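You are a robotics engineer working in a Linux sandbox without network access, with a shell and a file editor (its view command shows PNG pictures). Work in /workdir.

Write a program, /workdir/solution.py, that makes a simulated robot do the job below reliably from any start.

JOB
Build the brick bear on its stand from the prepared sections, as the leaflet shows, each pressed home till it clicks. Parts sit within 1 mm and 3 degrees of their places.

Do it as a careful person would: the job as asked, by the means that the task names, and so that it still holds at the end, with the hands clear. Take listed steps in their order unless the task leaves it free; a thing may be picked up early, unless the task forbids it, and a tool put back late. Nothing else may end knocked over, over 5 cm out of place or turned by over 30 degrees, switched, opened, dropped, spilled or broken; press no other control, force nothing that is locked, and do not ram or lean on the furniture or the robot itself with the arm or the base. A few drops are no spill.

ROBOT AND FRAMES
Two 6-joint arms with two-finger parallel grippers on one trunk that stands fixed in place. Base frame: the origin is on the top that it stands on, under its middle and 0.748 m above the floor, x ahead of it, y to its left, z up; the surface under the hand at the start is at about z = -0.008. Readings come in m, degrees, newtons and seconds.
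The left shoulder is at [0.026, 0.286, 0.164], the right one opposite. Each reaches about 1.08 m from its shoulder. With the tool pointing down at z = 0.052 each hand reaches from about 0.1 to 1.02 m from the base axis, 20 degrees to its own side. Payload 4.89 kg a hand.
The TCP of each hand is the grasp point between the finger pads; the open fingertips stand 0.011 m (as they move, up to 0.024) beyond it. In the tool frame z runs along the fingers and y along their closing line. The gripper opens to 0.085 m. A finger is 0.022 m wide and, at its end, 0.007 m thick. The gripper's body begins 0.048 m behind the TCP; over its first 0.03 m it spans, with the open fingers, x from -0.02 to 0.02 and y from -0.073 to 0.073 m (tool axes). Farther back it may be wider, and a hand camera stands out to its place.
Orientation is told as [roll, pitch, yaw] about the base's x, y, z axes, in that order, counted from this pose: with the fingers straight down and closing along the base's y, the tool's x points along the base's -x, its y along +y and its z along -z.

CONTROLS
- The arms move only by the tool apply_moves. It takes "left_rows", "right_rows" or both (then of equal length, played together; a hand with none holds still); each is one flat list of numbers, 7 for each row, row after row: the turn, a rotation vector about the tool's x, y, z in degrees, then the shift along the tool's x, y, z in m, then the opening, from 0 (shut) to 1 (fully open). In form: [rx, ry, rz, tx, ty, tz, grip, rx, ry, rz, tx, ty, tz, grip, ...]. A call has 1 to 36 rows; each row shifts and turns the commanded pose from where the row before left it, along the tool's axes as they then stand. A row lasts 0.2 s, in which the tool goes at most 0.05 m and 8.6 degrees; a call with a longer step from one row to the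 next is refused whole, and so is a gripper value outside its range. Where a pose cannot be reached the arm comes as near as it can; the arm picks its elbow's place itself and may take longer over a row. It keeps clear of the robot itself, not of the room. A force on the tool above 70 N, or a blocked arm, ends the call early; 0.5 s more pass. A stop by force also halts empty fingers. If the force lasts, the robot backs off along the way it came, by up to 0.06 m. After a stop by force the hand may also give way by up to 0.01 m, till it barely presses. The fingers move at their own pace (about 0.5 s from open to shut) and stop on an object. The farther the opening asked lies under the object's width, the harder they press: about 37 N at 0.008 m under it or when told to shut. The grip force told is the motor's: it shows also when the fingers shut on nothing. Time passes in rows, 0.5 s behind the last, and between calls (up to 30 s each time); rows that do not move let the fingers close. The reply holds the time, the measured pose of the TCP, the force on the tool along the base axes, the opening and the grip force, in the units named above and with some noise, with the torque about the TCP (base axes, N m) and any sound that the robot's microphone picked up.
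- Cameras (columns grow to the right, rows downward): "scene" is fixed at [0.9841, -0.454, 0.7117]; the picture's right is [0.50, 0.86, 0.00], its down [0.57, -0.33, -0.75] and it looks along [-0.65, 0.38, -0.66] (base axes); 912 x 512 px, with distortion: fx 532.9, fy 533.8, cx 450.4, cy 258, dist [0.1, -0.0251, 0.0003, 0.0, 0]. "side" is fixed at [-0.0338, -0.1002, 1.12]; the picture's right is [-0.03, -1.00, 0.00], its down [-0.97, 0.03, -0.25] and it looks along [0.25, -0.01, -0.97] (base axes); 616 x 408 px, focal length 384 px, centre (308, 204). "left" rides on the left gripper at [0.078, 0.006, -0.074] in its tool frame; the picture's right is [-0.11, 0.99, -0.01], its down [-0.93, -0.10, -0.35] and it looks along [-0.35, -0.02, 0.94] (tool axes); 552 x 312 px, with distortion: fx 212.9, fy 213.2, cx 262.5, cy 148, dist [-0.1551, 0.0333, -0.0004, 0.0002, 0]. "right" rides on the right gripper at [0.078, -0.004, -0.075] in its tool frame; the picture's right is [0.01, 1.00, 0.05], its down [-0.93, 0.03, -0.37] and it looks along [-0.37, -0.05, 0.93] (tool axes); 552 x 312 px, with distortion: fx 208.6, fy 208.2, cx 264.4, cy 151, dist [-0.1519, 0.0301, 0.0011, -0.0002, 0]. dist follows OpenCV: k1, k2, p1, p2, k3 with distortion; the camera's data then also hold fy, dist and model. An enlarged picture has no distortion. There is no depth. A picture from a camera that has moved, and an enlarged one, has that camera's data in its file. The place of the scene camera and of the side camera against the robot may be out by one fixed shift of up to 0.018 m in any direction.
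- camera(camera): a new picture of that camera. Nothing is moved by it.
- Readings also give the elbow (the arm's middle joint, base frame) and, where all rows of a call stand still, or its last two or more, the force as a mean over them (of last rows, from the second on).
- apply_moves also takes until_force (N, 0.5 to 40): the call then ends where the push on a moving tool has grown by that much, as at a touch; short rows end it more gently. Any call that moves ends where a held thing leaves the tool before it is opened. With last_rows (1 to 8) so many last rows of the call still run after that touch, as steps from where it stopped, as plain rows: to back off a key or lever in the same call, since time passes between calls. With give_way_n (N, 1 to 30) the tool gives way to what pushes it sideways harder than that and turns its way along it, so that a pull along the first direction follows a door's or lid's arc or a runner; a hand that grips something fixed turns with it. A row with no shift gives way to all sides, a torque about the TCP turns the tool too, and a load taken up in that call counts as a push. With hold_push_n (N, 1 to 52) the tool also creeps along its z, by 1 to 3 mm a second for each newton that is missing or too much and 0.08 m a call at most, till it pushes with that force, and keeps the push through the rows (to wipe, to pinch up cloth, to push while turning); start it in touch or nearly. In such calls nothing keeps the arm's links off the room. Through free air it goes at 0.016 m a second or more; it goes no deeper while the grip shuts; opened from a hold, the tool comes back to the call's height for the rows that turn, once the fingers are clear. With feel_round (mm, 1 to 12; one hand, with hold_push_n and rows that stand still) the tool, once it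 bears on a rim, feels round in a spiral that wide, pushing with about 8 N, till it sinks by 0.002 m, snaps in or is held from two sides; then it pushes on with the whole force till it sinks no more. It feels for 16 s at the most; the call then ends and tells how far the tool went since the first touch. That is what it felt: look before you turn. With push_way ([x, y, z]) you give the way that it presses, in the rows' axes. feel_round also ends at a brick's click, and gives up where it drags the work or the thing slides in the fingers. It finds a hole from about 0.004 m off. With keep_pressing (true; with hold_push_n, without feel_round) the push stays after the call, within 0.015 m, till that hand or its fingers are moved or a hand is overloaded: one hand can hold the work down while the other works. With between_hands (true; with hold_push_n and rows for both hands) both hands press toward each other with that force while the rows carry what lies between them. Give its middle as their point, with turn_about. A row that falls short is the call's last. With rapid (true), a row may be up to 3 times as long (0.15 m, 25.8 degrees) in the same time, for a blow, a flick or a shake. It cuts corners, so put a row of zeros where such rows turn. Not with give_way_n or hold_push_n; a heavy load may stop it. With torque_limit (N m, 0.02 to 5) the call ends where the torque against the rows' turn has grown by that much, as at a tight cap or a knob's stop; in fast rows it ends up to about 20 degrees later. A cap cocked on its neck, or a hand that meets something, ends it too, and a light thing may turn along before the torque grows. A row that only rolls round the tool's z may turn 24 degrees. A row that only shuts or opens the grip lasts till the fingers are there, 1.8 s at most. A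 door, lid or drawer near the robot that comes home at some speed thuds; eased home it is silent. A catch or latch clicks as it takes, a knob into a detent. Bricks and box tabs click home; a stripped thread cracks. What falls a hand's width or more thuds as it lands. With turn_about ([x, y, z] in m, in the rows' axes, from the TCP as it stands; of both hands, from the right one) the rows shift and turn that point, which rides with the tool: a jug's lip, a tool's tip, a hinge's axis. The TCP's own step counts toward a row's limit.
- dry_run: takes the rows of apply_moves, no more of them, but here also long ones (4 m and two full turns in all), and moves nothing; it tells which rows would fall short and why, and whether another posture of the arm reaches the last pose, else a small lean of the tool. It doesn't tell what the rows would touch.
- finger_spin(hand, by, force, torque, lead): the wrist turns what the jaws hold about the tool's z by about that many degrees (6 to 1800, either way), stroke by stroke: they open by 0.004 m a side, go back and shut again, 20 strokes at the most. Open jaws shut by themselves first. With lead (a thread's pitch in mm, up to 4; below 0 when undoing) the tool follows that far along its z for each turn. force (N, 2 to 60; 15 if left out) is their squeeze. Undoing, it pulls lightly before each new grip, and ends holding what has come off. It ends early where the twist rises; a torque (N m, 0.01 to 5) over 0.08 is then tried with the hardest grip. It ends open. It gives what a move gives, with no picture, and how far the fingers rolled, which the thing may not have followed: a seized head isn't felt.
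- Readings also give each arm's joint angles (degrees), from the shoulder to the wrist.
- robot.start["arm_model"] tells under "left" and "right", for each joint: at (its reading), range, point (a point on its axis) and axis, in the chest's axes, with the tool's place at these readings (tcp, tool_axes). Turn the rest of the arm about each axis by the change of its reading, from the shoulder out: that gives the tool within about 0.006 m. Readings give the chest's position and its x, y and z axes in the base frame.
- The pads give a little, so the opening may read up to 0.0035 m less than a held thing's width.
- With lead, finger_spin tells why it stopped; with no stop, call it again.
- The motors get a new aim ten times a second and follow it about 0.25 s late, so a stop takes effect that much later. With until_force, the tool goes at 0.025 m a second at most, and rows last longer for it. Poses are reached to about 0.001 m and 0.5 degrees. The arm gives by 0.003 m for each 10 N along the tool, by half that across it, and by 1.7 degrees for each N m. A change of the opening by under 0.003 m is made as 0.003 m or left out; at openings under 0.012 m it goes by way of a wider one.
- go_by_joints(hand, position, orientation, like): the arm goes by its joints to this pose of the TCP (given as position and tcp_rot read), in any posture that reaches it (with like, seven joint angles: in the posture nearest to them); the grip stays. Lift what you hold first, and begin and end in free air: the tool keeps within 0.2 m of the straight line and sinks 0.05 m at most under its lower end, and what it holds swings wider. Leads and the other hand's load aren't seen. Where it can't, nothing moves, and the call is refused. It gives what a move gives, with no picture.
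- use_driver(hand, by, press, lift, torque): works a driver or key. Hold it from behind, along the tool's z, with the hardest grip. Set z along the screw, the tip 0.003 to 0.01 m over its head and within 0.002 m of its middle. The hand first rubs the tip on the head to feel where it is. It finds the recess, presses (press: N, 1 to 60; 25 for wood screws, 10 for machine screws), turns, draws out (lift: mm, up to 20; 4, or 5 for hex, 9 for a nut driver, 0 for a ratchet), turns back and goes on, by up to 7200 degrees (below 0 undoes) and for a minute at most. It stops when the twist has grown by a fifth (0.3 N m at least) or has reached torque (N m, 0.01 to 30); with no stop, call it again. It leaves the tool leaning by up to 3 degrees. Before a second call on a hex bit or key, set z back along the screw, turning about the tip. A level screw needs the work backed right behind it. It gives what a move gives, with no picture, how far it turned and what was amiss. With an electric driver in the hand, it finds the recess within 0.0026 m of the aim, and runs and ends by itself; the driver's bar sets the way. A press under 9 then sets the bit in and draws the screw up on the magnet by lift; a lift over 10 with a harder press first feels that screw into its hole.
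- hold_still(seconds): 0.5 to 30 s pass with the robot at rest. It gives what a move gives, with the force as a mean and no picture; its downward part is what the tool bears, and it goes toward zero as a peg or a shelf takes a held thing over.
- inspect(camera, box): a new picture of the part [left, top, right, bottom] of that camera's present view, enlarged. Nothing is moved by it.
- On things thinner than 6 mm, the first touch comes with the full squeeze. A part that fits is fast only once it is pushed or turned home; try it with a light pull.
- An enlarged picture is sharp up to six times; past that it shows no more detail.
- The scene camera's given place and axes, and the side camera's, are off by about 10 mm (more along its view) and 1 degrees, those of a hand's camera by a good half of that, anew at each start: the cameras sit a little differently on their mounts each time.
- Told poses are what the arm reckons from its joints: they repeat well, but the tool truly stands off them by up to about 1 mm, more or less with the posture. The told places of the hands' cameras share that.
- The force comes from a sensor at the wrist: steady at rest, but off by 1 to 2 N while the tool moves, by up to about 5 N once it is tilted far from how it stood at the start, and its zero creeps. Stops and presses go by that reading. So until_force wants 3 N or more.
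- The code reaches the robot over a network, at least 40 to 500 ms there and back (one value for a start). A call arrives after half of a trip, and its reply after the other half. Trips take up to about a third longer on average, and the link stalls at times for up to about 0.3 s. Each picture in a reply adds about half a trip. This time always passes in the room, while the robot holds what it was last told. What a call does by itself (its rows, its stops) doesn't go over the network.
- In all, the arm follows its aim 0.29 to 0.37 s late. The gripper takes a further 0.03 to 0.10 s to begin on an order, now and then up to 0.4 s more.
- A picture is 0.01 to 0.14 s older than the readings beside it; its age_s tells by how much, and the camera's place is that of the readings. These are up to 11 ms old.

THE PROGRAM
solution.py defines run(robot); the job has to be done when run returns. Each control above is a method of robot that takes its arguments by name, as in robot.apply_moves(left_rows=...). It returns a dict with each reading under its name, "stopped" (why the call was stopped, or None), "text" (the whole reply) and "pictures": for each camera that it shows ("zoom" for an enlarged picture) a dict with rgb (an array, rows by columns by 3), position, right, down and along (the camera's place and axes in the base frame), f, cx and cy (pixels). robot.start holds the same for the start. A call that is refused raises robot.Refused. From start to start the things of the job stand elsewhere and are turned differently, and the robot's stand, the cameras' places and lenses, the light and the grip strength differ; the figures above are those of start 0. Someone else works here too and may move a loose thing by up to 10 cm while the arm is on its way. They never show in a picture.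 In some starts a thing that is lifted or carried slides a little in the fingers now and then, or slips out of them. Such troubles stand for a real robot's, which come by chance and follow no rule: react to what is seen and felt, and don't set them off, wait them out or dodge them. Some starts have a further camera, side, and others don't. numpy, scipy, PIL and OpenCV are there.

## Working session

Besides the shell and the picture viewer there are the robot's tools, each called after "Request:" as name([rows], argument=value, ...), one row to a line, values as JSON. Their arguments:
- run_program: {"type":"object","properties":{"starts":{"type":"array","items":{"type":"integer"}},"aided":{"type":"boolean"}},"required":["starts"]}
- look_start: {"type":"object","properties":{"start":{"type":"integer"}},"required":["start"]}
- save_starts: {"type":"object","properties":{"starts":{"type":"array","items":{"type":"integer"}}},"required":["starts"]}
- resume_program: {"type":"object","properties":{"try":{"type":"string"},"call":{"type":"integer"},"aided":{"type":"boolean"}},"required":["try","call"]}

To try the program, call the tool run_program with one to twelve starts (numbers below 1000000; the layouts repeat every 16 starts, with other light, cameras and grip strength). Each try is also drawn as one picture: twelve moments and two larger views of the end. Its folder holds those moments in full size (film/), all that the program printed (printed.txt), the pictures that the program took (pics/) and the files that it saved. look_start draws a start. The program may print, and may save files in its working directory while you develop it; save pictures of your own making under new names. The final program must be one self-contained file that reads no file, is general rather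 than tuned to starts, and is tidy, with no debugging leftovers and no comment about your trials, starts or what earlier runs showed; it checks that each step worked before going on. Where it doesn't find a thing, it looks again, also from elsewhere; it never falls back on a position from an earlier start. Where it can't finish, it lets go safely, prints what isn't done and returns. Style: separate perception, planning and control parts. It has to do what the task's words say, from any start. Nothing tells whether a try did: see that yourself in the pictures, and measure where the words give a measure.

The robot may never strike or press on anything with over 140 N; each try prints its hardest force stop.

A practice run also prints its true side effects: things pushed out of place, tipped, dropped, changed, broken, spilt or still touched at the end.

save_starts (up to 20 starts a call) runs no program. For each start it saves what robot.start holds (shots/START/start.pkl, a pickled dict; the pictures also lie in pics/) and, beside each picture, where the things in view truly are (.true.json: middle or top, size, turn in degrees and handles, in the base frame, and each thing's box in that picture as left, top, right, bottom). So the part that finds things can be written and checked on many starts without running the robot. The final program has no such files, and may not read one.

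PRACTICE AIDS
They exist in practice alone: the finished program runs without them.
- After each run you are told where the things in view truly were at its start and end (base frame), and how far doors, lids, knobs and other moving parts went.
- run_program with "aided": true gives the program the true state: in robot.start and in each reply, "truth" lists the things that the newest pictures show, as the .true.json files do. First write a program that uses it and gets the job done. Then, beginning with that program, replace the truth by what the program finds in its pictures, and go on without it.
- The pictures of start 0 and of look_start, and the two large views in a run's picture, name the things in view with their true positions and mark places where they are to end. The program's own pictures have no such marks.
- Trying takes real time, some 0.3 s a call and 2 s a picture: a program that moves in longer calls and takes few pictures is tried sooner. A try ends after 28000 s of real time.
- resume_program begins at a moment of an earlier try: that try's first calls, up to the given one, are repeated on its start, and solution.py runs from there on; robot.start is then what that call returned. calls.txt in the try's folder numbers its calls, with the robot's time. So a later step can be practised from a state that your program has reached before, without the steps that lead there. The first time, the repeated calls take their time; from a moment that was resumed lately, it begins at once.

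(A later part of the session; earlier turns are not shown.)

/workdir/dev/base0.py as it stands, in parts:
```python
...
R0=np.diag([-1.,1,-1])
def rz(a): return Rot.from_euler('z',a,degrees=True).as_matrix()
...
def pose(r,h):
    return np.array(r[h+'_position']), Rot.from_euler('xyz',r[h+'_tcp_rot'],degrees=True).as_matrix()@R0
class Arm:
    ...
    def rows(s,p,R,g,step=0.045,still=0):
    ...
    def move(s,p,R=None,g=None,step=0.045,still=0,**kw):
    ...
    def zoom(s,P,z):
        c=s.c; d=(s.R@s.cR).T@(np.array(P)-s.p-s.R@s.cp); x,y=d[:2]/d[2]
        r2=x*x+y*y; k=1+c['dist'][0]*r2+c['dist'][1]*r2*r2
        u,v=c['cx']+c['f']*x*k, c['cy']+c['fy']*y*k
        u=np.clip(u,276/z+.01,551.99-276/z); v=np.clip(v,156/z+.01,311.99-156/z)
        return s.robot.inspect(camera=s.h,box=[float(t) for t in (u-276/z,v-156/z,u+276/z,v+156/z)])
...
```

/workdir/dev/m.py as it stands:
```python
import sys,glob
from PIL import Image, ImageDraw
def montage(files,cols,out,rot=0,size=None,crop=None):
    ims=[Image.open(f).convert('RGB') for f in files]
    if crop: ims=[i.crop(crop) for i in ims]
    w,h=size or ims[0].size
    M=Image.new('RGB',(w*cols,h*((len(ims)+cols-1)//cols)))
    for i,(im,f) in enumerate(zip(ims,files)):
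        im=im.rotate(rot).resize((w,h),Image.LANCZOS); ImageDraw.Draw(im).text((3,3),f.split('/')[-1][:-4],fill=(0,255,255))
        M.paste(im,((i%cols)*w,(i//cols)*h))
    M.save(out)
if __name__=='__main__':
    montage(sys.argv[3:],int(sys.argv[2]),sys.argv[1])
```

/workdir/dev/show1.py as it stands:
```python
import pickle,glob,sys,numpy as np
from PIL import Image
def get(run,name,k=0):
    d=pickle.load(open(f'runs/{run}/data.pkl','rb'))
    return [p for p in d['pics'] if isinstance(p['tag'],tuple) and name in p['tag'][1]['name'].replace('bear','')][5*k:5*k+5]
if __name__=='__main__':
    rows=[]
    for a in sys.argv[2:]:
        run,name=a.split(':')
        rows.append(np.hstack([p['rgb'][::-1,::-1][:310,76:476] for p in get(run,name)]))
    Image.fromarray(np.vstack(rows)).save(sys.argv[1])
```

View /workdir/pics/p1.png

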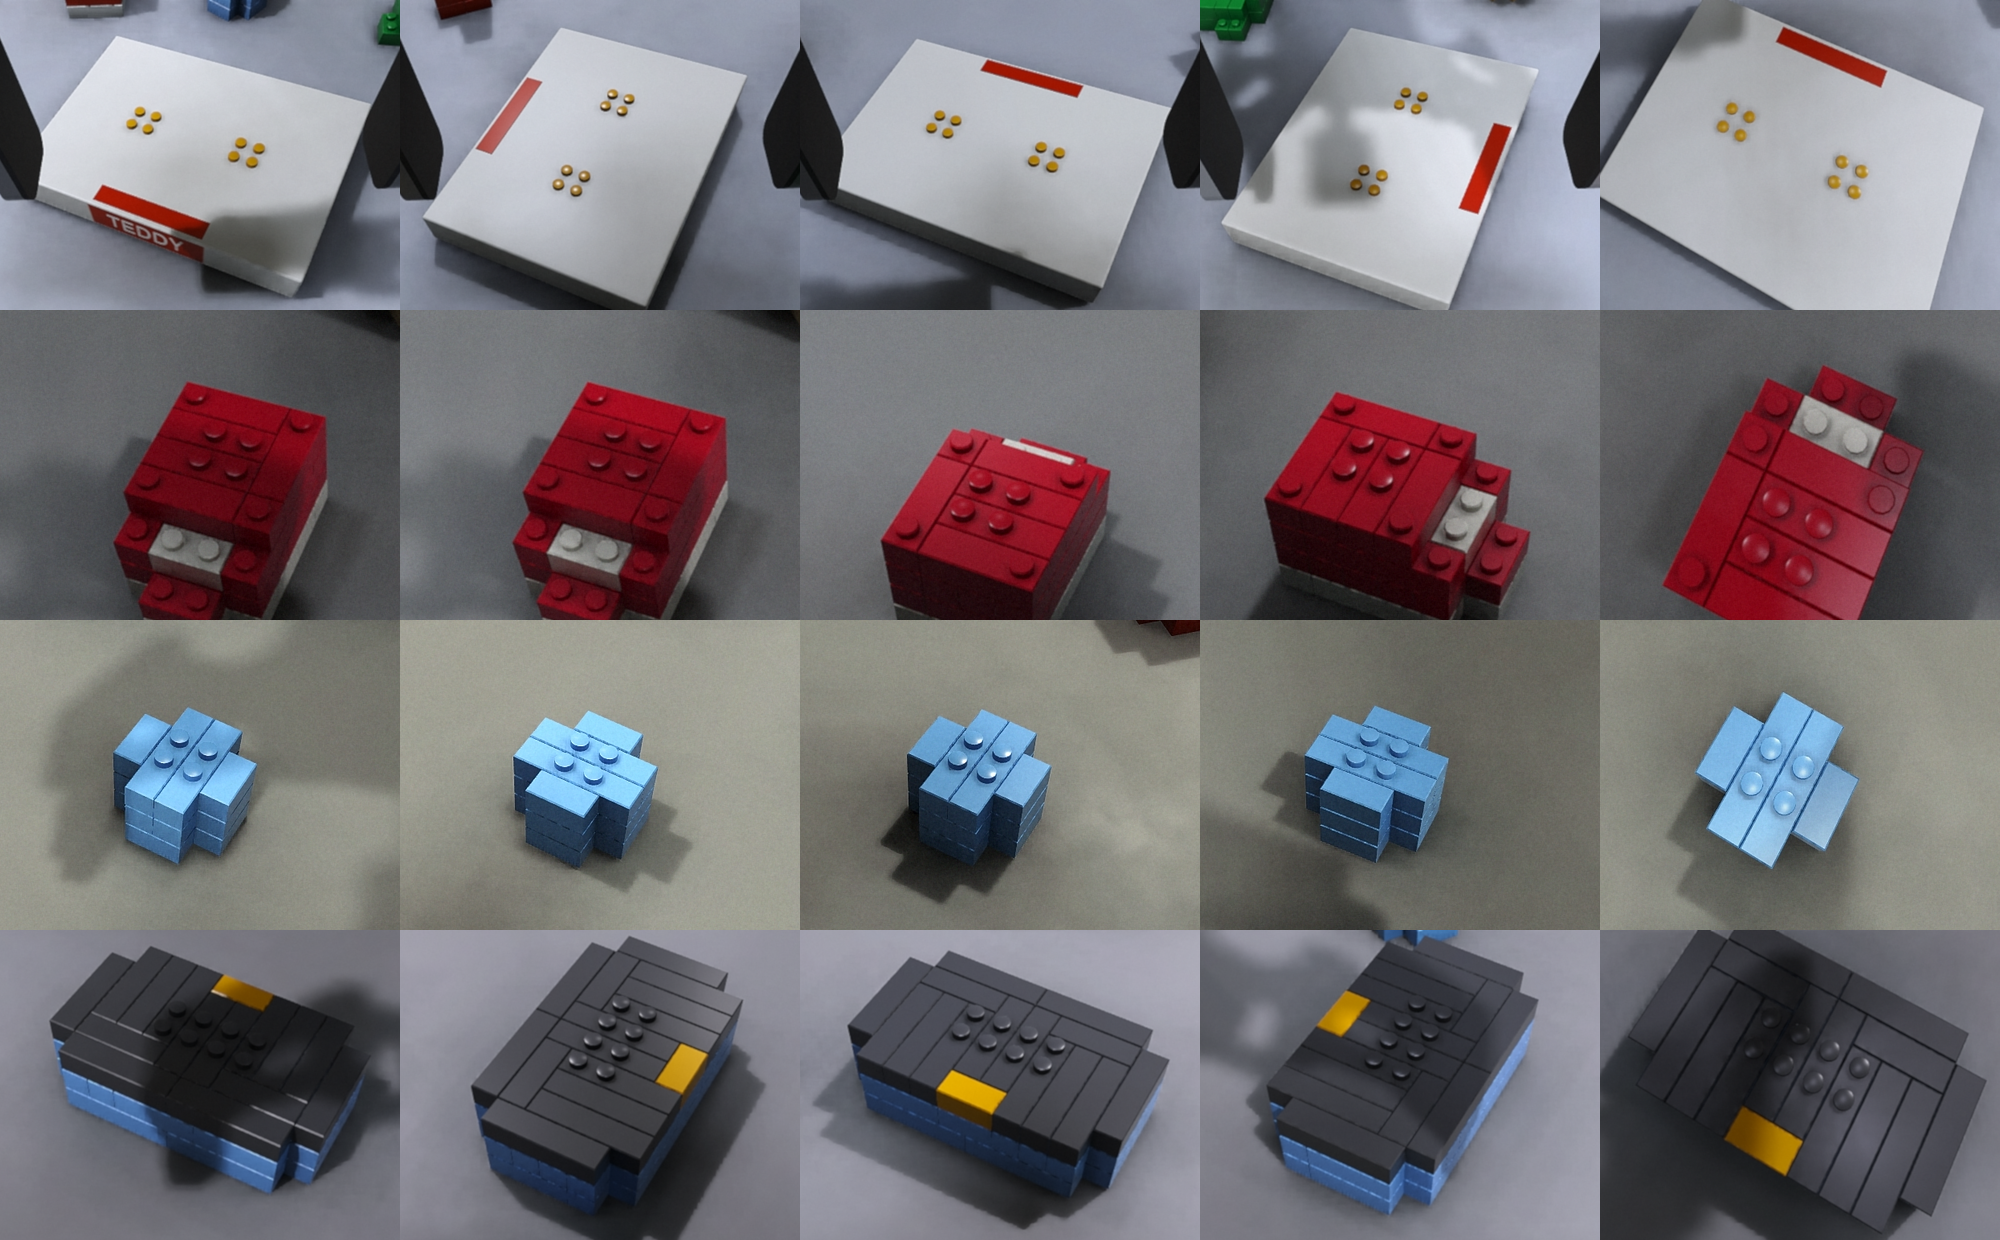

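View /workdir/pics/p2.png

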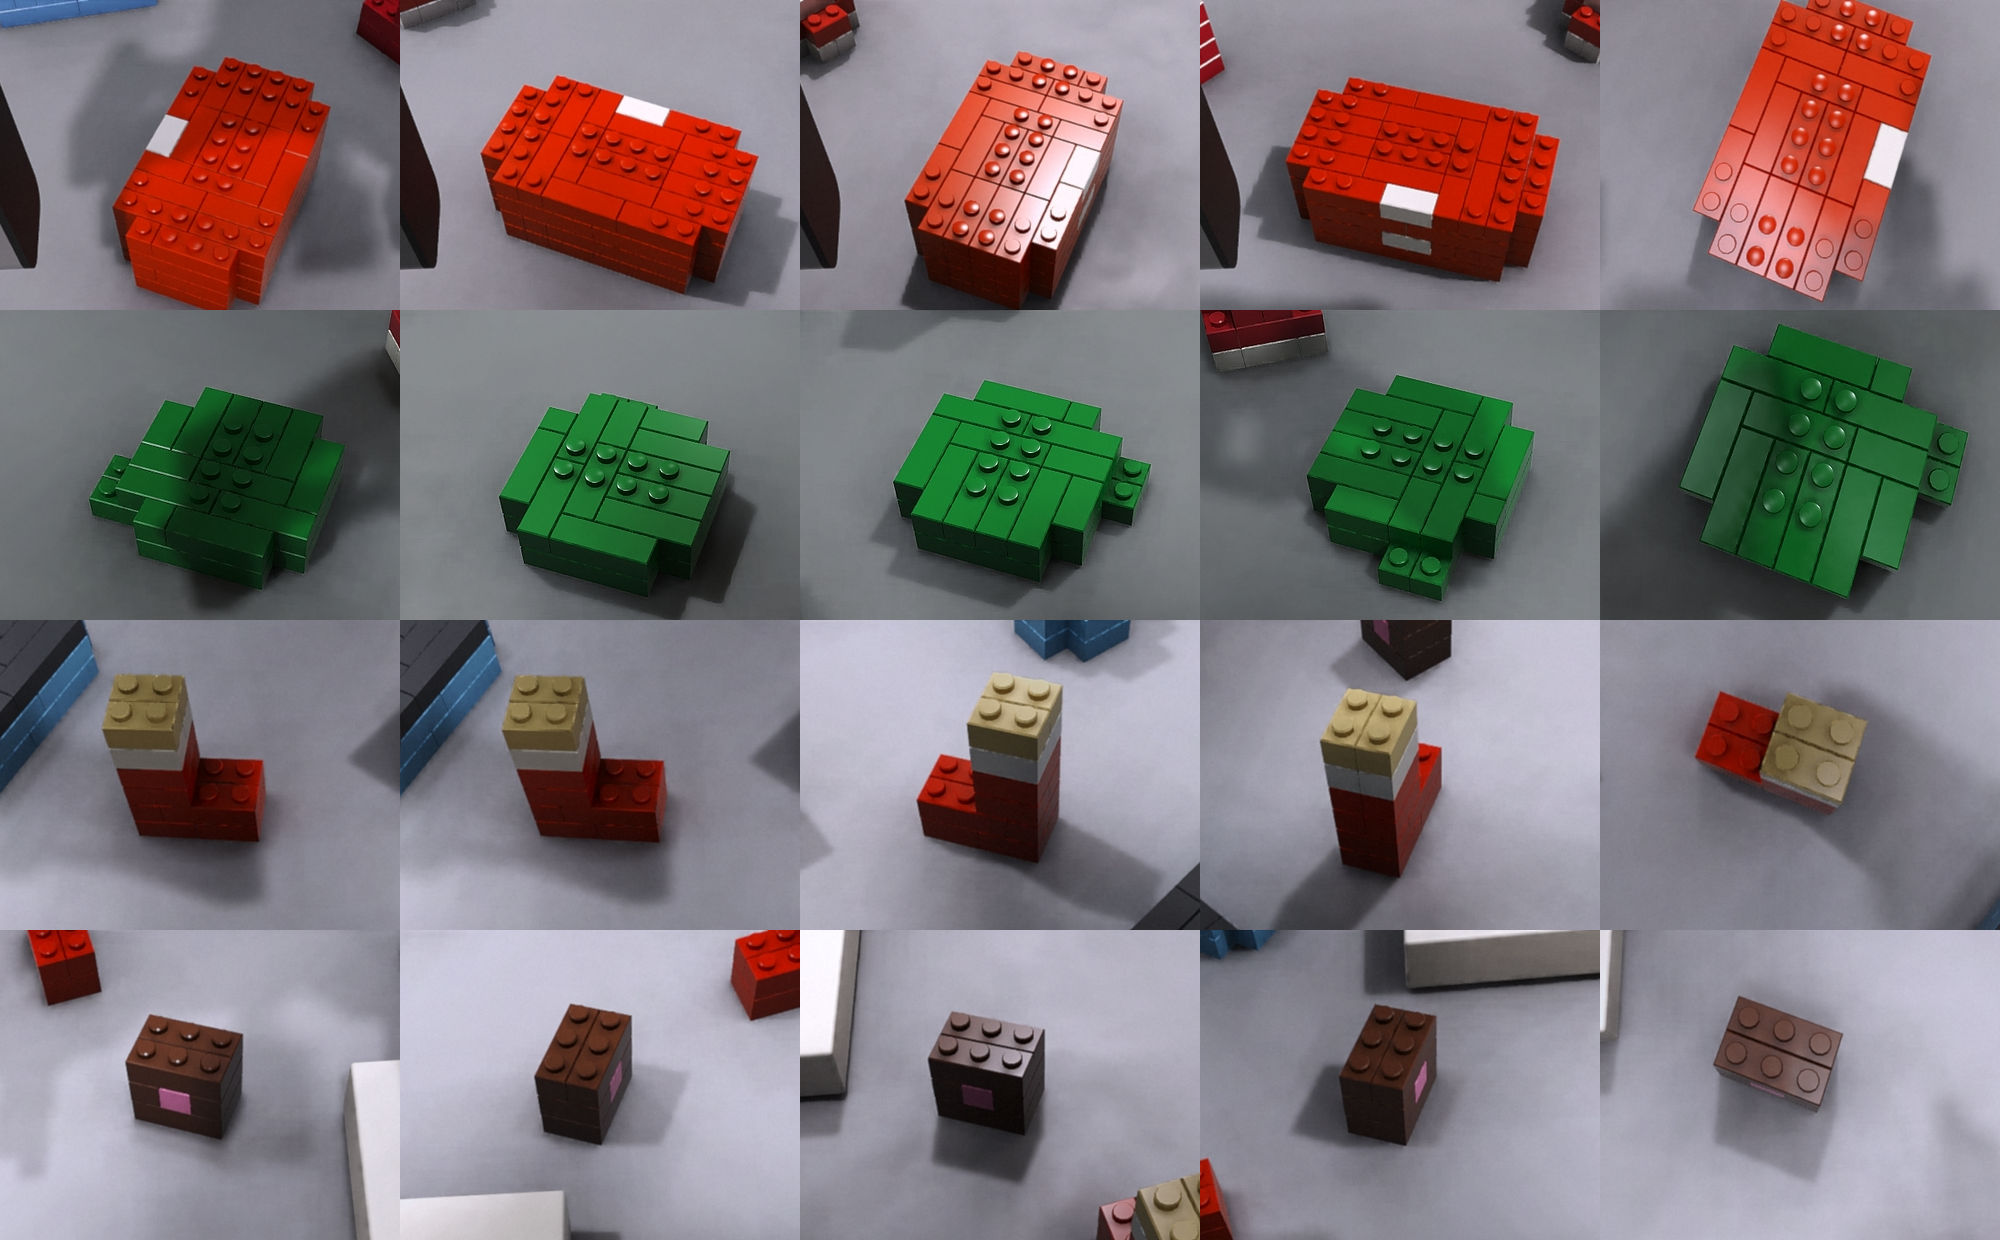

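```bash
cd /workdir; cat >> dev/base0.py <<'E'
def heading(h,p):
    s=1 if h=='left' else -1
    d=np.array(p[:2])-[0.06,0.42*s]; r=np.linalg.norm(d)
    return np.degrees(np.arctan2(d[1],d[0])+s*np.arcsin(min(1,0.134/r)))
E
cat dev/base0.py > solution.py; cat >> solution.py <<'E'
def run(robot):
    A={h:Arm(robot,h) for h in ('left','right')}
    TT=robot.start['truth']; T={t['name']:t for t in TT}
    lf=T['leaflet']; out=[]
    def keep(tag,a,r):
        p=dict(list(r['pictures'].values())[0]); p['tag']=tag; p['hand']=a.h; p['tcp']=pose(a.r,a.h); out.append(p)
    for a in A.values(): a.move([a.p[0],a.p[1],0.34],R0)
    park={'left':[0.4,0.6,0.34],'right':[0.4,-0.6,0.34]}
    for h,a in A.items(): a.move(park[h],R0)
    h='left';a=A[h]
    a.move([0.35,0.1,0.34])
    for t in (T['brick bear head'],T['brick bear hat']):
                P=np.array(t['centre'])
                hd=heading(h,P)
                ys=sorted(((t['yaw']+25+90*k-hd+180)%360-180) for k in range(4))
                a.move([P[0],P[1],0.15])
                for y in ys:
                    if abs(y)>160: y=np.sign(y)*160
                    R=rz(hd+y)@R0
                    p=P-R@np.array([-0.06,0,0]); p[2]=t['foot_top_z'][0]+0.075
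                    a.move((p+a.p)/2,rz(hd+y/2)@R0)
                    a.move(p,R,still=2)
                    keep(('obl',t),a,a.zoom(P,4 if max(t['size'])<0.06 else 2.6))
                R=rz(hd+ys[2])@R0
                p=P-R@np.array([0.06,0,0]); p[2]=t['foot_top_z'][0]+0.11
                a.move(p,R,still=2)
                keep(('top',t),a,a.zoom(P,4 if max(t['size'])<0.06 else 2.6))
                a.move([0.3,0.05,0.15],rz(hd)@R0)
    a.move([0.3,0.0,0.05],rz(-45)@R0)
    for P,y in (([0.099,0,0.01],0),([0.099,0,0.01],-90),([0.099,0,0.01],-170),([0.15,0,0.01],-90),([0.1,-0.25,0.01],-90)):
        t0=time.time()
        r=robot.dry_run(left_rows=a.rows(np.array(P),rz(y)@R0,1))
        print(time.time()-t0,{k:v for k,v in r.items() if k!='truth'})
    for c in ('scene','side'):
        q=robot.start['pictures'][c]
        for P,z in (([0.0,0,0.12],2.5),([0.3,0,0.13],3)):
            d=np.array(P)-q['position']; H,W=q['rgb'].shape[:2]
            u,v=q['cx']+q['f']*(d@q['right'])/(d@q['along']),q['cy']+q['f']*(d@q['down'])/(d@q['along'])
            u=np.clip(u,W/2/z+.1,W-W/2/z-.1); v=np.clip(v,H/2/z+.1,H-H/2/z-.1)
            keep('x',a,robot.inspect(camera=c,box=[u-W/2/z,v-H/2/z,u+W/2/z,v+H/2/z]))
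    pickle.dump({'pics':out,'truth':TT,'start':robot.start},open('data.pkl','wb'))
E
grep -E "==|head|hat" t1.txt | cut -c1-42 | paste - - - | cut -c1-10,43-
```

```text
== start 0	   hat [0.072, -0.263, 0.005] [0.032, 0.03	   head [0.406, 0.061, 0.015] [0.064, 0.05
== start 1	   hat [0.424, 0.143, 0.01] [0.032, 0.032,	   head [0.168, -0.04, 0.02] [0.064, 0.056
== start 2	   hat [0.337, 0.277, 0.013] [0.032, 0.032	   head [0.406, -0.017, 0.023] [0.064, 0.0
== start 3	   hat [0.214, 0.034, 0.004] [0.032, 0.032	   head [0.468, 0.162, 0.014] [0.064, 0.05
== start 4	   hat [0.485, -0.025, 0.004] [0.032, 0.03	   head [0.252, 0.192, 0.014] [0.064, 0.05
== start 5	   hat [0.343, -0.25, 0.006] [0.032, 0.032	   head [0.177, 0.085, 0.016] [0.064, 0.05
== start 6	   hat [0.39, 0.324, 0.008] [0.032, 0.032,	   head [0.399, 0.218, 0.018] [0.064, 0.05
== start 7	   hat [0.347, -0.178, 0.009] [0.032, 0.03	   head [0.44, -0.036, 0.019] [0.064, 0.05
== start 8	   hat [0.458, -0.329, 0.004] [0.032, 0.03	   head [0.357, 0.15, 0.014] [0.064, 0.056
== start 9	   hat [0.213, 0.34, 0.007] [0.032, 0.032,	   head [0.298, 0.058, 0.017] [0.064, 0.05
== start 1	   hat [0.465, 0.151, 0.008] [0.032, 0.032	   head [0.074, 0.154, 0.018] [0.064, 0.05
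== start 1	   hat [0.223, -0.132, 0.009] [0.032, 0.03	   head [0.288, 0.176, 0.02] [0.064, 0.056
== start 1	   hat [0.123, 0.25, 0.012] [0.032, 0.032,	   head [0.325, 0.285, 0.023] [0.064, 0.05
== start 1	   hat [0.215, 0.219, 0.01] [0.032, 0.032,	   head [0.039, 0.129, 0.021] [0.064, 0.05
== start 1	   hat [0.43, 0.319, 0.003] [0.032, 0.032,	   head [0.197, 0.309, 0.014] [0.064, 0.05
== start 1	   hat [0.444, -0.216, 0.012] [0.032, 0.03	   head [0.398, -0.023, 0.022] [0.064, 0.0
```

Request:
run_program(starts=[7], aided=true)

```text
start 7: the program ran to its end; ended at 68 s after 47 calls; force stops 0; side effects: none; picture: runs/007_start7/film.png
truly, at the start (base frame, m): weighted stand middle [0.318, 0.004, 0.005], turned -103.0 degrees; brick bear boot middle [0.217, 0.172, 0.009], turned 62.0 degrees; brick bear boot middle [0.393, 0.238, 0.009], turned 8.0 degrees; brick bear leg middle [0.338, 0.352, 0.006], turned -145.0 degrees; brick bear leg middle [0.438, -0.152, 0.006], turned -23.0 degrees; brick bear hip piece middle [0.309, -0.29, 0.006], turned -47.0 degrees; brick bear chest piece middle [0.503, 0.141, 0.009], turned -67.0 degrees; brick bear scarf middle [0.251, -0.138, 0.003], turned 43.0 degrees; brick bear arm middle [0.256, 0.449, 0.015], turned -103.0 degrees; brick bear arm middle [0.281, 0.169, 0.015], turned 144.0 degrees; brick bear head middle [0.44, -0.036, 0.019], turned 125.0 degrees; brick bear ear middle [0.429, 0.082, 0.005], turned -3.0 degrees; brick bear ear middle [0.514, -0.276, 0.005], turned 21.0 degrees; brick bear hat middle [0.347, -0.178, 0.009], turned -81.0 degrees; leaflet middle [0.656, -0.01, 0.125], turned -93.0 degrees
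truly, at the end (base frame, m): weighted stand middle [0.318, 0.004, 0.005], turned -103.0 degrees; brick bear boot middle [0.217, 0.172, 0.009], turned 62.0 degrees; brick bear boot middle [0.393, 0.238, 0.009], turned 8.0 degrees; brick bear leg middle [0.338, 0.352, 0.006], turned -145.0 degrees; brick bear leg middle [0.438, -0.152, 0.006], turned -23.0 degrees; brick bear hip piece middle [0.309, -0.29, 0.006], turned -47.0 degrees; brick bear chest piece middle [0.503, 0.141, 0.009], turned -67.0 degrees; brick bear scarf middle [0.251, -0.138, 0.003], turned 43.0 degrees; brick bear arm middle [0.256, 0.449, 0.015], turned -103.0 degrees; brick bear arm middle [0.281, 0.169, 0.015], turned 144.0 degrees; brick bear head middle [0.44, -0.036, 0.019], turned 125.0 degrees; brick bear ear middle [0.429, 0.082, 0.005], turned -3.0 degrees; brick bear ear middle [0.514, -0.276, 0.005], turned 21.0 degrees; brick bear hat middle [0.347, -0.178, 0.009], turned -81.0 degrees; leaflet middle [0.656, -0.01, 0.125], turned -93.0 degrees
STOP None [ 0.0001  0.0046 -0.0003]
0.35346293449401855 {'stopped': None, 'text': "left hand would fall short: row 6 (row 6: the arm would meet the robot's body; short by 0.014 m and 3.0 degrees; no clear posture reaches the last pose from here; it does with the tool turned by [-11.0, 11.0, 0.0] degrees about the base axes)", 'left hand would fall short': "row 6 (row 6: the arm would meet the robot's body; short by 0.014 m and 3.0 degrees; no clear posture reaches the last pose from here; it does with the tool turned by [-11.0, 11.0, 0.0] degrees about the base axes)", 'pictures': {}}
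0.08806896209716797 {'stopped': None, 'text': "left hand would fall short: row 6 (row 6: the arm would meet the robot's body; short by 0.026 m and 6.0 degrees; no clear posture reaches the last pose from here)", 'left hand would fall short': "row 6 (row 6: the arm would meet the robot's body; short by 0.026 m and 6.0 degrees; no clear posture reaches the last pose from here)", 'pictures': {}}
0.0743868350982666 {'stopped': None, 'text': 'every row is in reach', 'every row is in reach': '', 'pictures': {}}
0.07838082313537598 {'stopped': None, 'text': 'every row is in reach', 'every row is in reach': '', 'pictures': {}}
0.0938105583190918 {'stopped': None, 'text': 'left hand would fall short: row 7, 8 (row 7: the arm would meet the other arm; short by 0.04 m and 6.0 degrees; no clear posture reaches the last pose from here; it does with the tool turned by [0.0, -15.0, 0.0] degrees about the base axes)', 'left hand would fall short': 'row 7, 8 (row 7: the arm would meet the other arm; short by 0.04 m and 6.0 degrees; no clear posture reaches the last pose from here; it does with the tool turned by [0.0, -15.0, 0.0] degrees about the base axes)', 'pictures': {}}
```

```bash
cd /workdir; cat runs/007_start7/printed.txt | cut -c1-900; python3 dev/show1.py pics/p1.png 007_start7:head 007_start7:hat; python3 dev/m.py pics/p2.png 2 $(ls runs/007_start7/pics/*zoom.png | tail -4)
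```

```text
STOP None [ 0.0001  0.0046 -0.0003]
0.35346293449401855 {'stopped': None, 'text': "left hand would fall short: row 6 (row 6: the arm would meet the robot's body; short by 0.014 m and 3.0 degrees; no clear posture reaches the last pose from here; it does with the tool turned by [-11.0, 11.0, 0.0] degrees about the base axes)", 'left hand would fall short': "row 6 (row 6: the arm would meet the robot's body; short by 0.014 m and 3.0 degrees; no clear posture reaches the last pose from here; it does with the tool turned by [-11.0, 11.0, 0.0] degrees about the base axes)", 'pictures': {}}
0.08806896209716797 {'stopped': None, 'text': "left hand would fall short: row 6 (row 6: the arm would meet the robot's body; short by 0.026 m and 6.0 degrees; no clear posture reaches the last pose from here)", 'left hand would fall short': "row 6 (row 6: the arm would meet the robot's body; short by 0.026 m and 6.0 degrees; no clear posture reaches the last pose from here)", 'pictures': {}}
0.0743868350982666 {'stopped': None, 'text': 'every row is in reach', 'every row is in reach': '', 'pictures': {}}
0.07838082313537598 {'stopped': None, 'text': 'every row is in reach', 'every row is in reach': '', 'pictures': {}}
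0.0938105583190918 {'stopped': None, 'text': 'left hand would fall short: row 7, 8 (row 7: the arm would meet the other arm; short by 0.04 m and 6.0 degrees; no clear posture reaches the last pose from here; it does with the tool turned by [0.0, -15.0, 0.0] degrees about the base axes)', 'left hand would fall short': 'row 7, 8 (row 7: the arm would meet the other arm; short by 0.04 m and 6.0 degrees; no clear posture reaches the last pose from here; it does with the tool turned by [0.0, -15.0, 0.0] degrees about the base axes)', 'pictures': {}}
```

View /workdir/pics/p1.png

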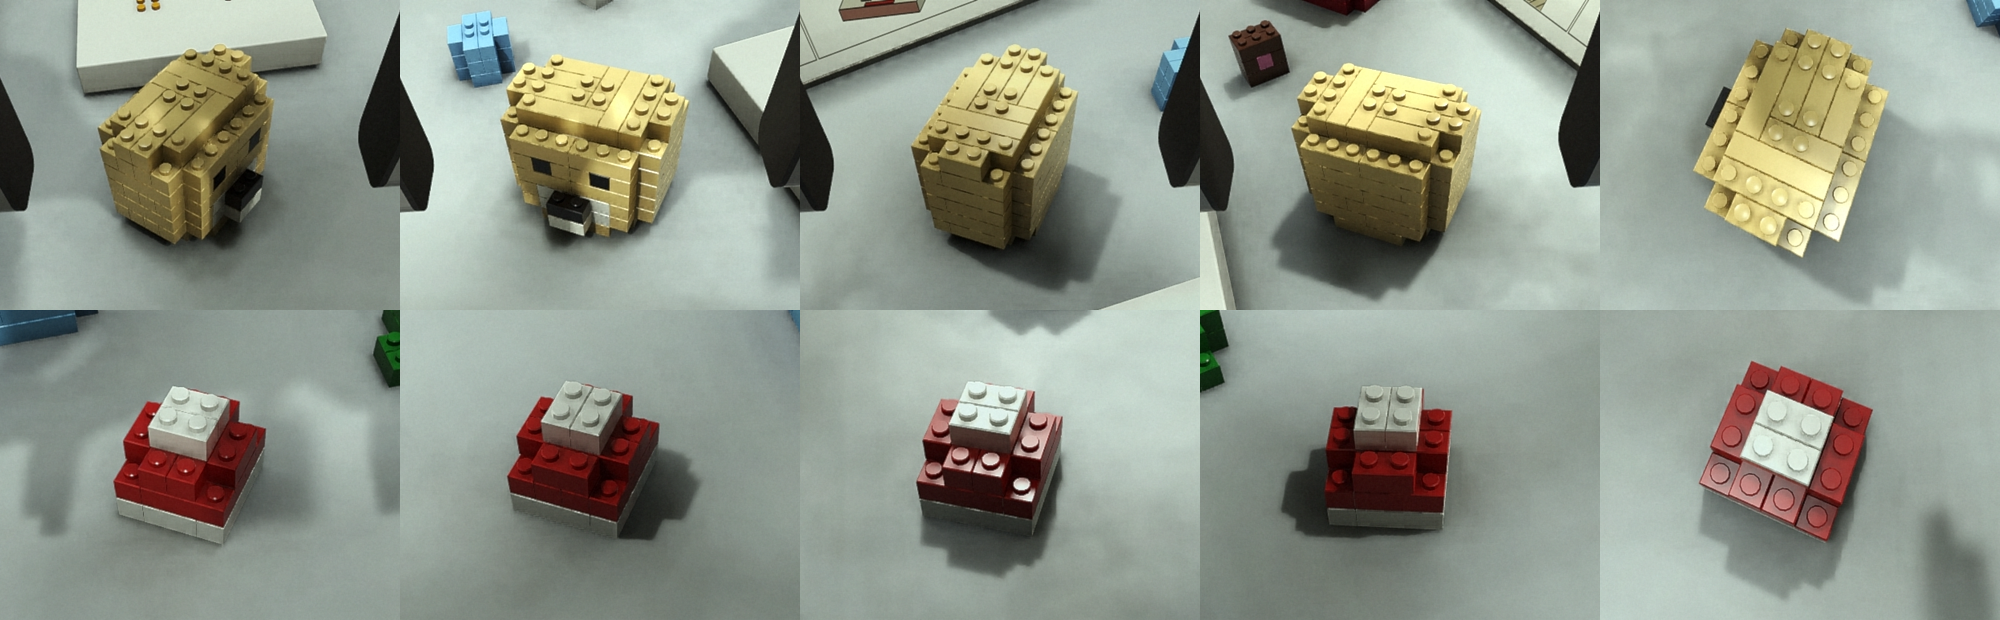

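View /workdir/pics/p2.png

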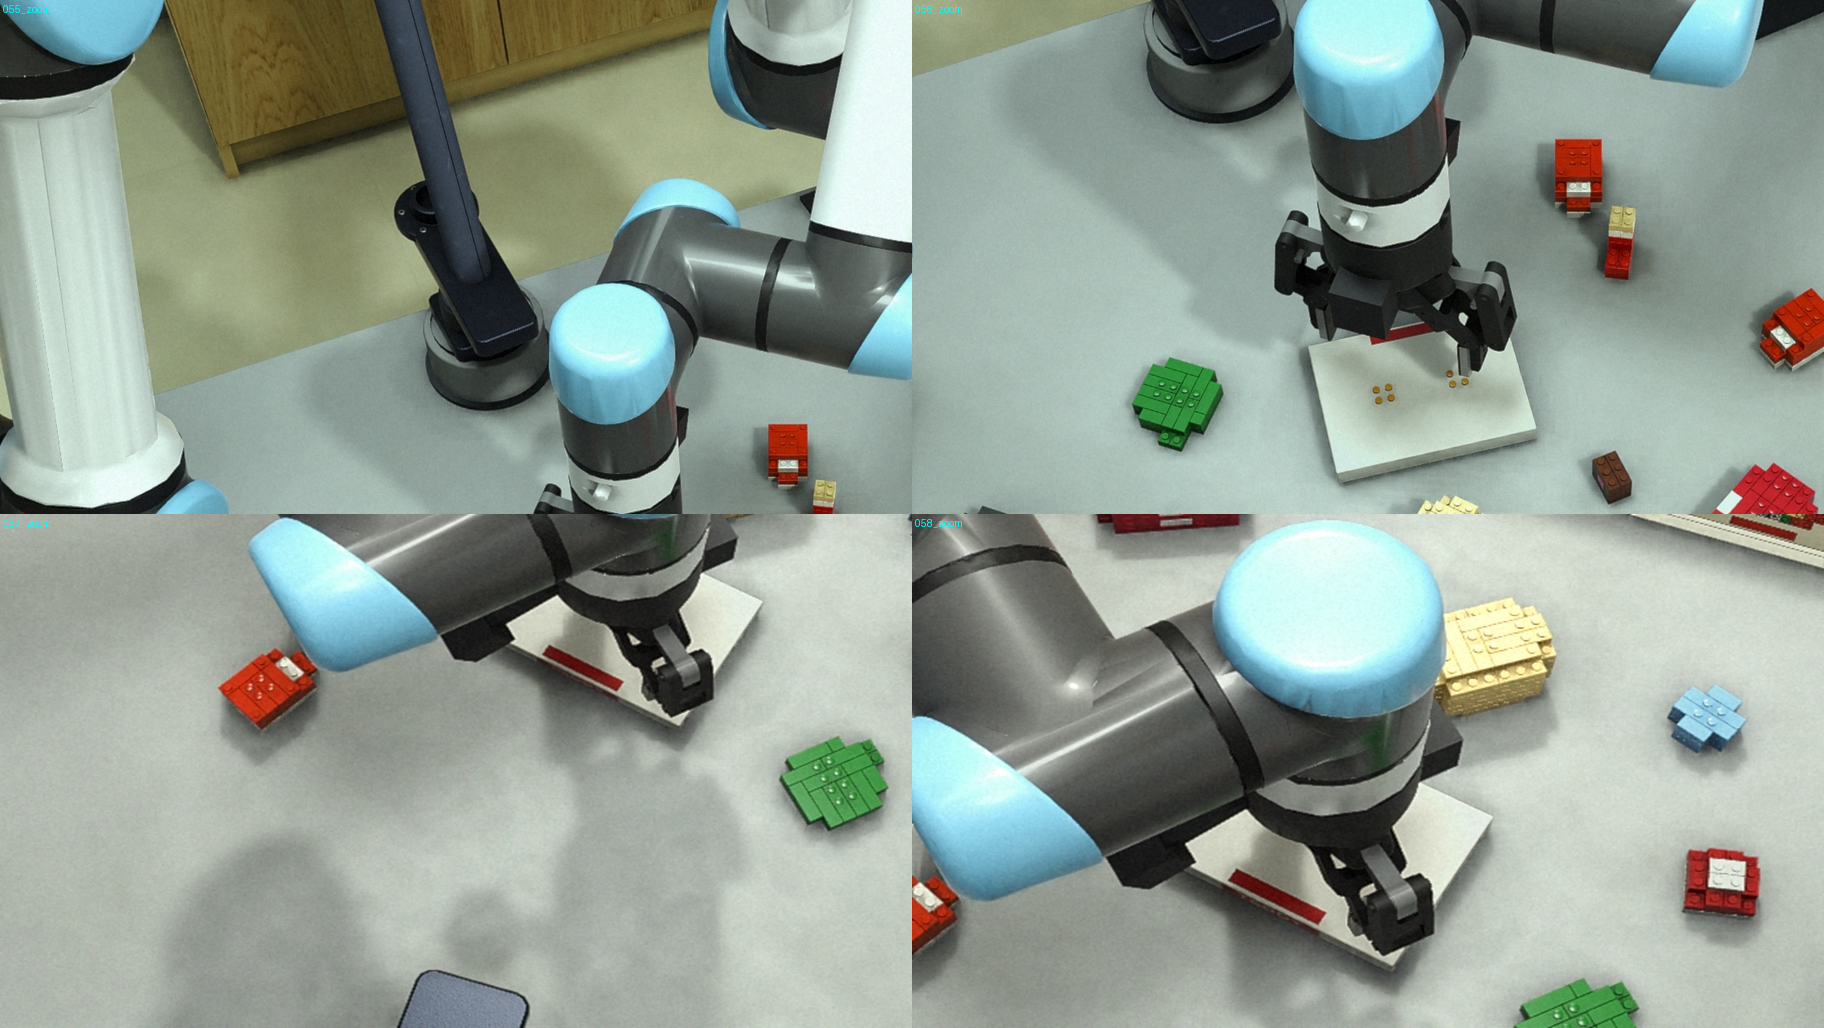

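```bash
cd /workdir; mkdir -p src
cat > src/a_geom.py <<'E'
"""Builds the brick bear on its stand with two arms and their hand cameras.

The file has five parts: geometry, the model of the bear, perception, planning and control.
Lengths are in metres, angles in degrees, and poses are 4 x 4 matrices in the base frame.
"""
import itertools
from dataclasses import dataclass

import cv2
import numpy as np
from scipy.spatial import ConvexHull
from scipy.spatial.transform import Rotation

MM = 0.001


# ======================================================================================
# Geometry
# ======================================================================================

def frame(position=(0, 0, 0), rotation=None):
    pose = np.eye(4)
    pose[:3, 3] = position
    if rotation is not None:
        pose[:3, :3] = rotation
    return pose


def turn(axis, angle):
    return Rotation.from_euler(axis, angle, degrees=True).as_matrix()


def from_rotvec(vector):
    return Rotation.from_rotvec(vector, degrees=True).as_matrix()


def to_rotvec(rotation):
    return Rotation.from_matrix(rotation).as_rotvec(degrees=True)


def inverse(pose):
    return frame(-pose[:3, :3].T @ pose[:3, 3], pose[:3, :3].T)


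def transform(pose, points):
    return np.asarray(points) @ pose[:3, :3].T + pose[:3, 3]


def shifted(pose, shift):
    return frame(pose[:3, 3] + shift, pose[:3, :3])


def raised(pose, height):
    return shifted(pose, (0, 0, height))


def wrap(angle):
    return (angle + 180.0) % 360.0 - 180.0


def yaw_of(pose):
    return np.degrees(np.arctan2(pose[1, 0], pose[0, 0]))


def tilt_of(pose):
    return np.degrees(np.arccos(np.clip(pose[2, 2], -1, 1)))


def unit(vectors):
    return vectors / np.maximum(np.linalg.norm(vectors, axis=-1, keepdims=True), 1e-12)


def gap(a, b):
    """The distance and the angle between two poses."""
    return np.linalg.norm(a[:3, 3] - b[:3, 3]), np.linalg.norm(to_rotvec(a[:3, :3].T @ b[:3, :3]))


def box_corners(boxes):
    """The corners of boxes that are given as (low corner, high corner)."""
    return np.array([corner for box in boxes for corner in itertools.product(*np.transpose(box))])


def blocked(points, eye, boxes):
    """Which of the points are hidden from the eye by one of the boxes."""
    ray = eye - points
    ray = np.where(np.abs(ray) < 1e-9, 1e-9, ray)[:, None]
    a = (boxes[None, :, 0] - points[:, None]) / ray
    b = (boxes[None, :, 1] - points[:, None]) / ray
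    enter = np.maximum(np.minimum(a, b).max(axis=2), 0)
    leave = np.minimum(np.maximum(a, b).min(axis=2), 1)
    return (leave > enter).any(axis=1)

E
cat > src/b_model.py <<'E'

# ======================================================================================
# The bear, as the leaflet shows it
# ======================================================================================

PITCH, COURSE, STUD_HEIGHT, STUD_RADIUS = 8 * MM, 6.4 * MM, 1.7 * MM, 2.4 * MM
COLOURS = ".wrbgtnkop"  # none, white, red, blue, green, tan, brown, black, orange, pink


class Shape:
    """A solid of coloured cells. Its front faces -y and its origin lies in its underside."""

    def __init__(self, name, cells, lines, symmetry=1, bevel=0.12 * MM, studs=()):
        self.name, self.symmetry = name, symmetry
        self.cells, self.lines = cells, lines
        self.low = np.array([line[0] for line in lines])
        self.high = np.array([line[-1] for line in lines])
        self.middle = (self.low + self.high) / 2
        self.radius = np.linalg.norm(self.high - self.low) / 2
        self.boxes = self._boxes()
        self.corners = np.unique(box_corners(self.boxes), axis=0)
        self.faces, self.face_normals, self.face_colours = map(np.array, zip(*self._faces(studs)))
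        points, self.tangents, self.sides, self.side_colours, self.convex = map(
            np.array, zip(*self._edges(), *self._stud_rims(studs)))
        outward = self.sides.sum(axis=1)
        self.points = points - outward * np.where(self.convex, bevel, 0.0)[:, None]
        self.probes = points + 0.2 * MM * outward

    @classmethod
    def of_bricks(cls, name, courses, back, symmetry=1):
        """Courses run from the bottom up and their rows from the back (at y = back studs) to the front."""
        cells = np.array([[[COLOURS.index(c) for c in row] for row in course.split()[::-1]]
                          for course in courses]).T
        nx, ny, nz = cells.shape
        lines = [(np.arange(nx + 1) - nx / 2) * PITCH, (np.arange(ny + 1) - ny + back) * PITCH,
                 np.arange(nz + 1) * COURSE]
        return cls(name, cells, lines, symmetry)

    def _colour(self, index):
        inside = all(0 <= i < n for i, n in zip(index, self.cells.shape))
        return self.cells[tuple(index)] if inside else 0

    def _node(self, index):
        return np.array([line[i] for line, i in zip(self.lines, index)])

    def _boxes(self):
        left, boxes = self.cells > 0, []
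        while left.any():
            low = np.argwhere(left)[0]
            high = low + 1
            for axis in (2, 1, 0):
                while high[axis] < left.shape[axis]:
                    high[axis] += 1
                    if not self.cells[tuple(map(slice, low, high))].all():
                        high[axis] -= 1
                        break
            left[tuple(map(slice, low, high))] = False
            boxes.append((self._node(low), self._node(high)))
        return np.array(boxes)

    def _faces(self, studs):
        step = np.eye(3, dtype=int)
        for index, axis, sign in itertools.product(np.argwhere(self.cells), range(3), (-1, 1)):
            if not self._colour(index + sign * step[axis]):
                base, u, v = index + (sign > 0) * step[axis], step[axis - 1], step[axis - 2]
                yield [self._node(base + d) for d in (0, u, u + v, v)], sign * step[axis], self._colour(index)
        for stud in studs:
            square = np.array([(-1, -1, 0), (1, -1, 0), (1, 1, 0), (-1, 1, 0)]) * 0.9 * STUD_RADIUS
            yield stud + square, step[2], COLOURS.index("o")

    def _edges(self):
        """Points on every crease and colour border, with the two faces that meet there."""
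        step = np.eye(3, dtype=int)
        for axis in range(3):
            u, v = step[axis - 1], step[axis - 2]
            ring = [0 * u, -u, -u - v, -v]
            for node in map(np.array, np.ndindex(*(self.cells.shape + u + v))):
                colours = [self._colour(node + d) for d in ring]
                faces = [(ring[j % 4] - ring[i], colours[i]) for i in range(4) for j in (i - 1, i + 1)
                         if colours[i] and not colours[j % 4]]
                if len(faces) != 2:
                    continue
                normals, face_colours = zip(*faces)
                if (normals[0] == normals[1]).all() and face_colours[0] == face_colours[1]:
                    continue
                a, b = self._node(node), self._node(node + step[axis])
                count = int(np.linalg.norm(b - a) / (2.6 * MM))
                for k in range(count):
                    yield (a + (b - a) * (k + 0.5) / count, step[axis], normals, face_colours,
                           np.count_nonzero(colours) == 1)

    @staticmethod
    def _stud_rims(studs):
        for stud, angle in itertools.product(studs, range(0, 360, 45)):
            radial, tangent, up = turn("z", angle).T
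            yield stud + STUD_RADIUS * radial, tangent, (up, up), (COLOURS.index("o"), COLOURS.index("w")), False


def rounded(colour, width, depth, front=None):
    """A course without its four corner cells, with a front row of its own if one is given."""
    end = "." + colour * (width - 2) + "."
    return " ".join([end] + [colour * width] * (depth - 2) + [front or end])


def make_stand():
    cells = np.full((3, 3, 3), COLOURS.index("w"))
    cells[1, 1, 2] = cells[1, 0, 1] = COLOURS.index("r")
    lines = [np.array(line) * MM for line in ((-64, -24, 24, 64), (-48, -46, -38, 48), (0, 1.5, 14.5, 16))]
    studs = [np.array((x, y, 16.8)) * MM for x in (-28, -20, 20, 28) for y in (-4, 4)]
    return Shape("stand", cells, lines, bevel=0.2 * MM, studs=studs)


STAND = make_stand()
BOOT = Shape.of_bricks("boot", ["wwww " * 5 + ".ww.", "rrrr " * 5 + ".rr.",
                                "rrrr " * 4 + "rwwr ....", "rrrr " * 4 + ".... ...."], back=2)
LEG = Shape.of_bricks("leg", [rounded("b", 4, 4)] * 3, back=2, symmetry=4)
HIP = Shape.of_bricks("hip piece", [rounded("b", 10, 6)] * 2 + [rounded("k", 10, 6, ".kkkookkk.")], back=3)
CHEST = Shape.of_bricks("chest piece", [rounded("r", 10, 6), rounded("r", 10, 6, ".rrrwwrrr.")] * 2, back=3)
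SCARF = Shape.of_bricks("scarf", [rounded("g", 6, 6) + " ...gg.", rounded("g", 6, 6) + " ......"], back=3)
ARM = Shape.of_bricks("arm", ["rrrr rrrr"] * 2 + ["..rr ..rr"] * 2 + ["..ww ..ww", "..tt ..tt"], back=1)
HEAD = Shape.of_bricks("head", ["..tttt.. " + ".tttttt. " * 4 + "..tttt.. ........",
                                rounded("t", 8, 6, ".twwwwt.") + " ...ww...",
                                rounded("t", 8, 6, ".twwwwt.") + " ...kk...",
                                rounded("t", 8, 6) + " ........",
                                rounded("t", 8, 6, ".tkttkt.") + " ........",
                                rounded("t", 8, 6) + " ........",
                                "........ " + rounded("t", 8, 4) + " ........ ........"], back=3)
EAR = Shape.of_bricks("ear", ["nnn nnn", "npn npn", "nnn nnn"], back=1, symmetry=2)
HAT = Shape.of_bricks("hat", ["wwww " * 4, "rrrr " * 4, rounded("r", 4, 4), ".... .ww. .ww. ...."],
                      back=2, symmetry=4)


@dataclass(eq=False)
class Step:
    """One section and its place on the stand."""
    name: str
    shape: Shape
    place: np.ndarray


def step(name, shape, studs_right, course, yaw=0):
    return Step(name, shape, frame((studs_right * PITCH, 0, STAND.high[2] + course * COURSE), turn("z", yaw)))


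STEPS = [step("first boot", BOOT, -3, 0), step("second boot", BOOT, 3, 0),
         step("first leg", LEG, -3, 4), step("second leg", LEG, 3, 4),
         step("hip piece", HIP, 0, 7), step("chest piece", CHEST, 0, 10), step("scarf", SCARF, 0, 14),
         step("first arm", ARM, -5, 14, 180), step("second arm", ARM, 5, 14),
         step("head", HEAD, 0, 16),
         step("first ear", EAR, -3.5, 23), step("second ear", EAR, 3.5, 23),
         step("hat", HAT, 0, 23)]
SHAPES = [STAND, BOOT, LEG, HIP, CHEST, SCARF, ARM, HEAD, EAR, HAT]

E
cat > dev/t_survey.py <<'E'
import pickle,glob,numpy as np
from PIL import Image
rows=[];lf=[]
for f in sorted(glob.glob('runs/006*/data.pkl')):
    d=pickle.load(open(f,'rb'))
    P=[p for p in d['pics'] if p['tag'] in('survey','survey2')]
    rows.append(np.hstack([P[i]['rgb'][:312] for i in (0,3,5,6)]))
    lf+=[p['rgb'][:312][::-1,::-1] for p in d['pics'] if p['tag']=='leaflet']
Image.fromarray(np.vstack(rows[:4])).save('pics/p1.png')
Image.fromarray(np.vstack([np.hstack(lf[:4]),np.hstack(lf[4:])])).save('pics/p2.png')
E
python3 dev/t_survey.py
```

```text
(no output)
```

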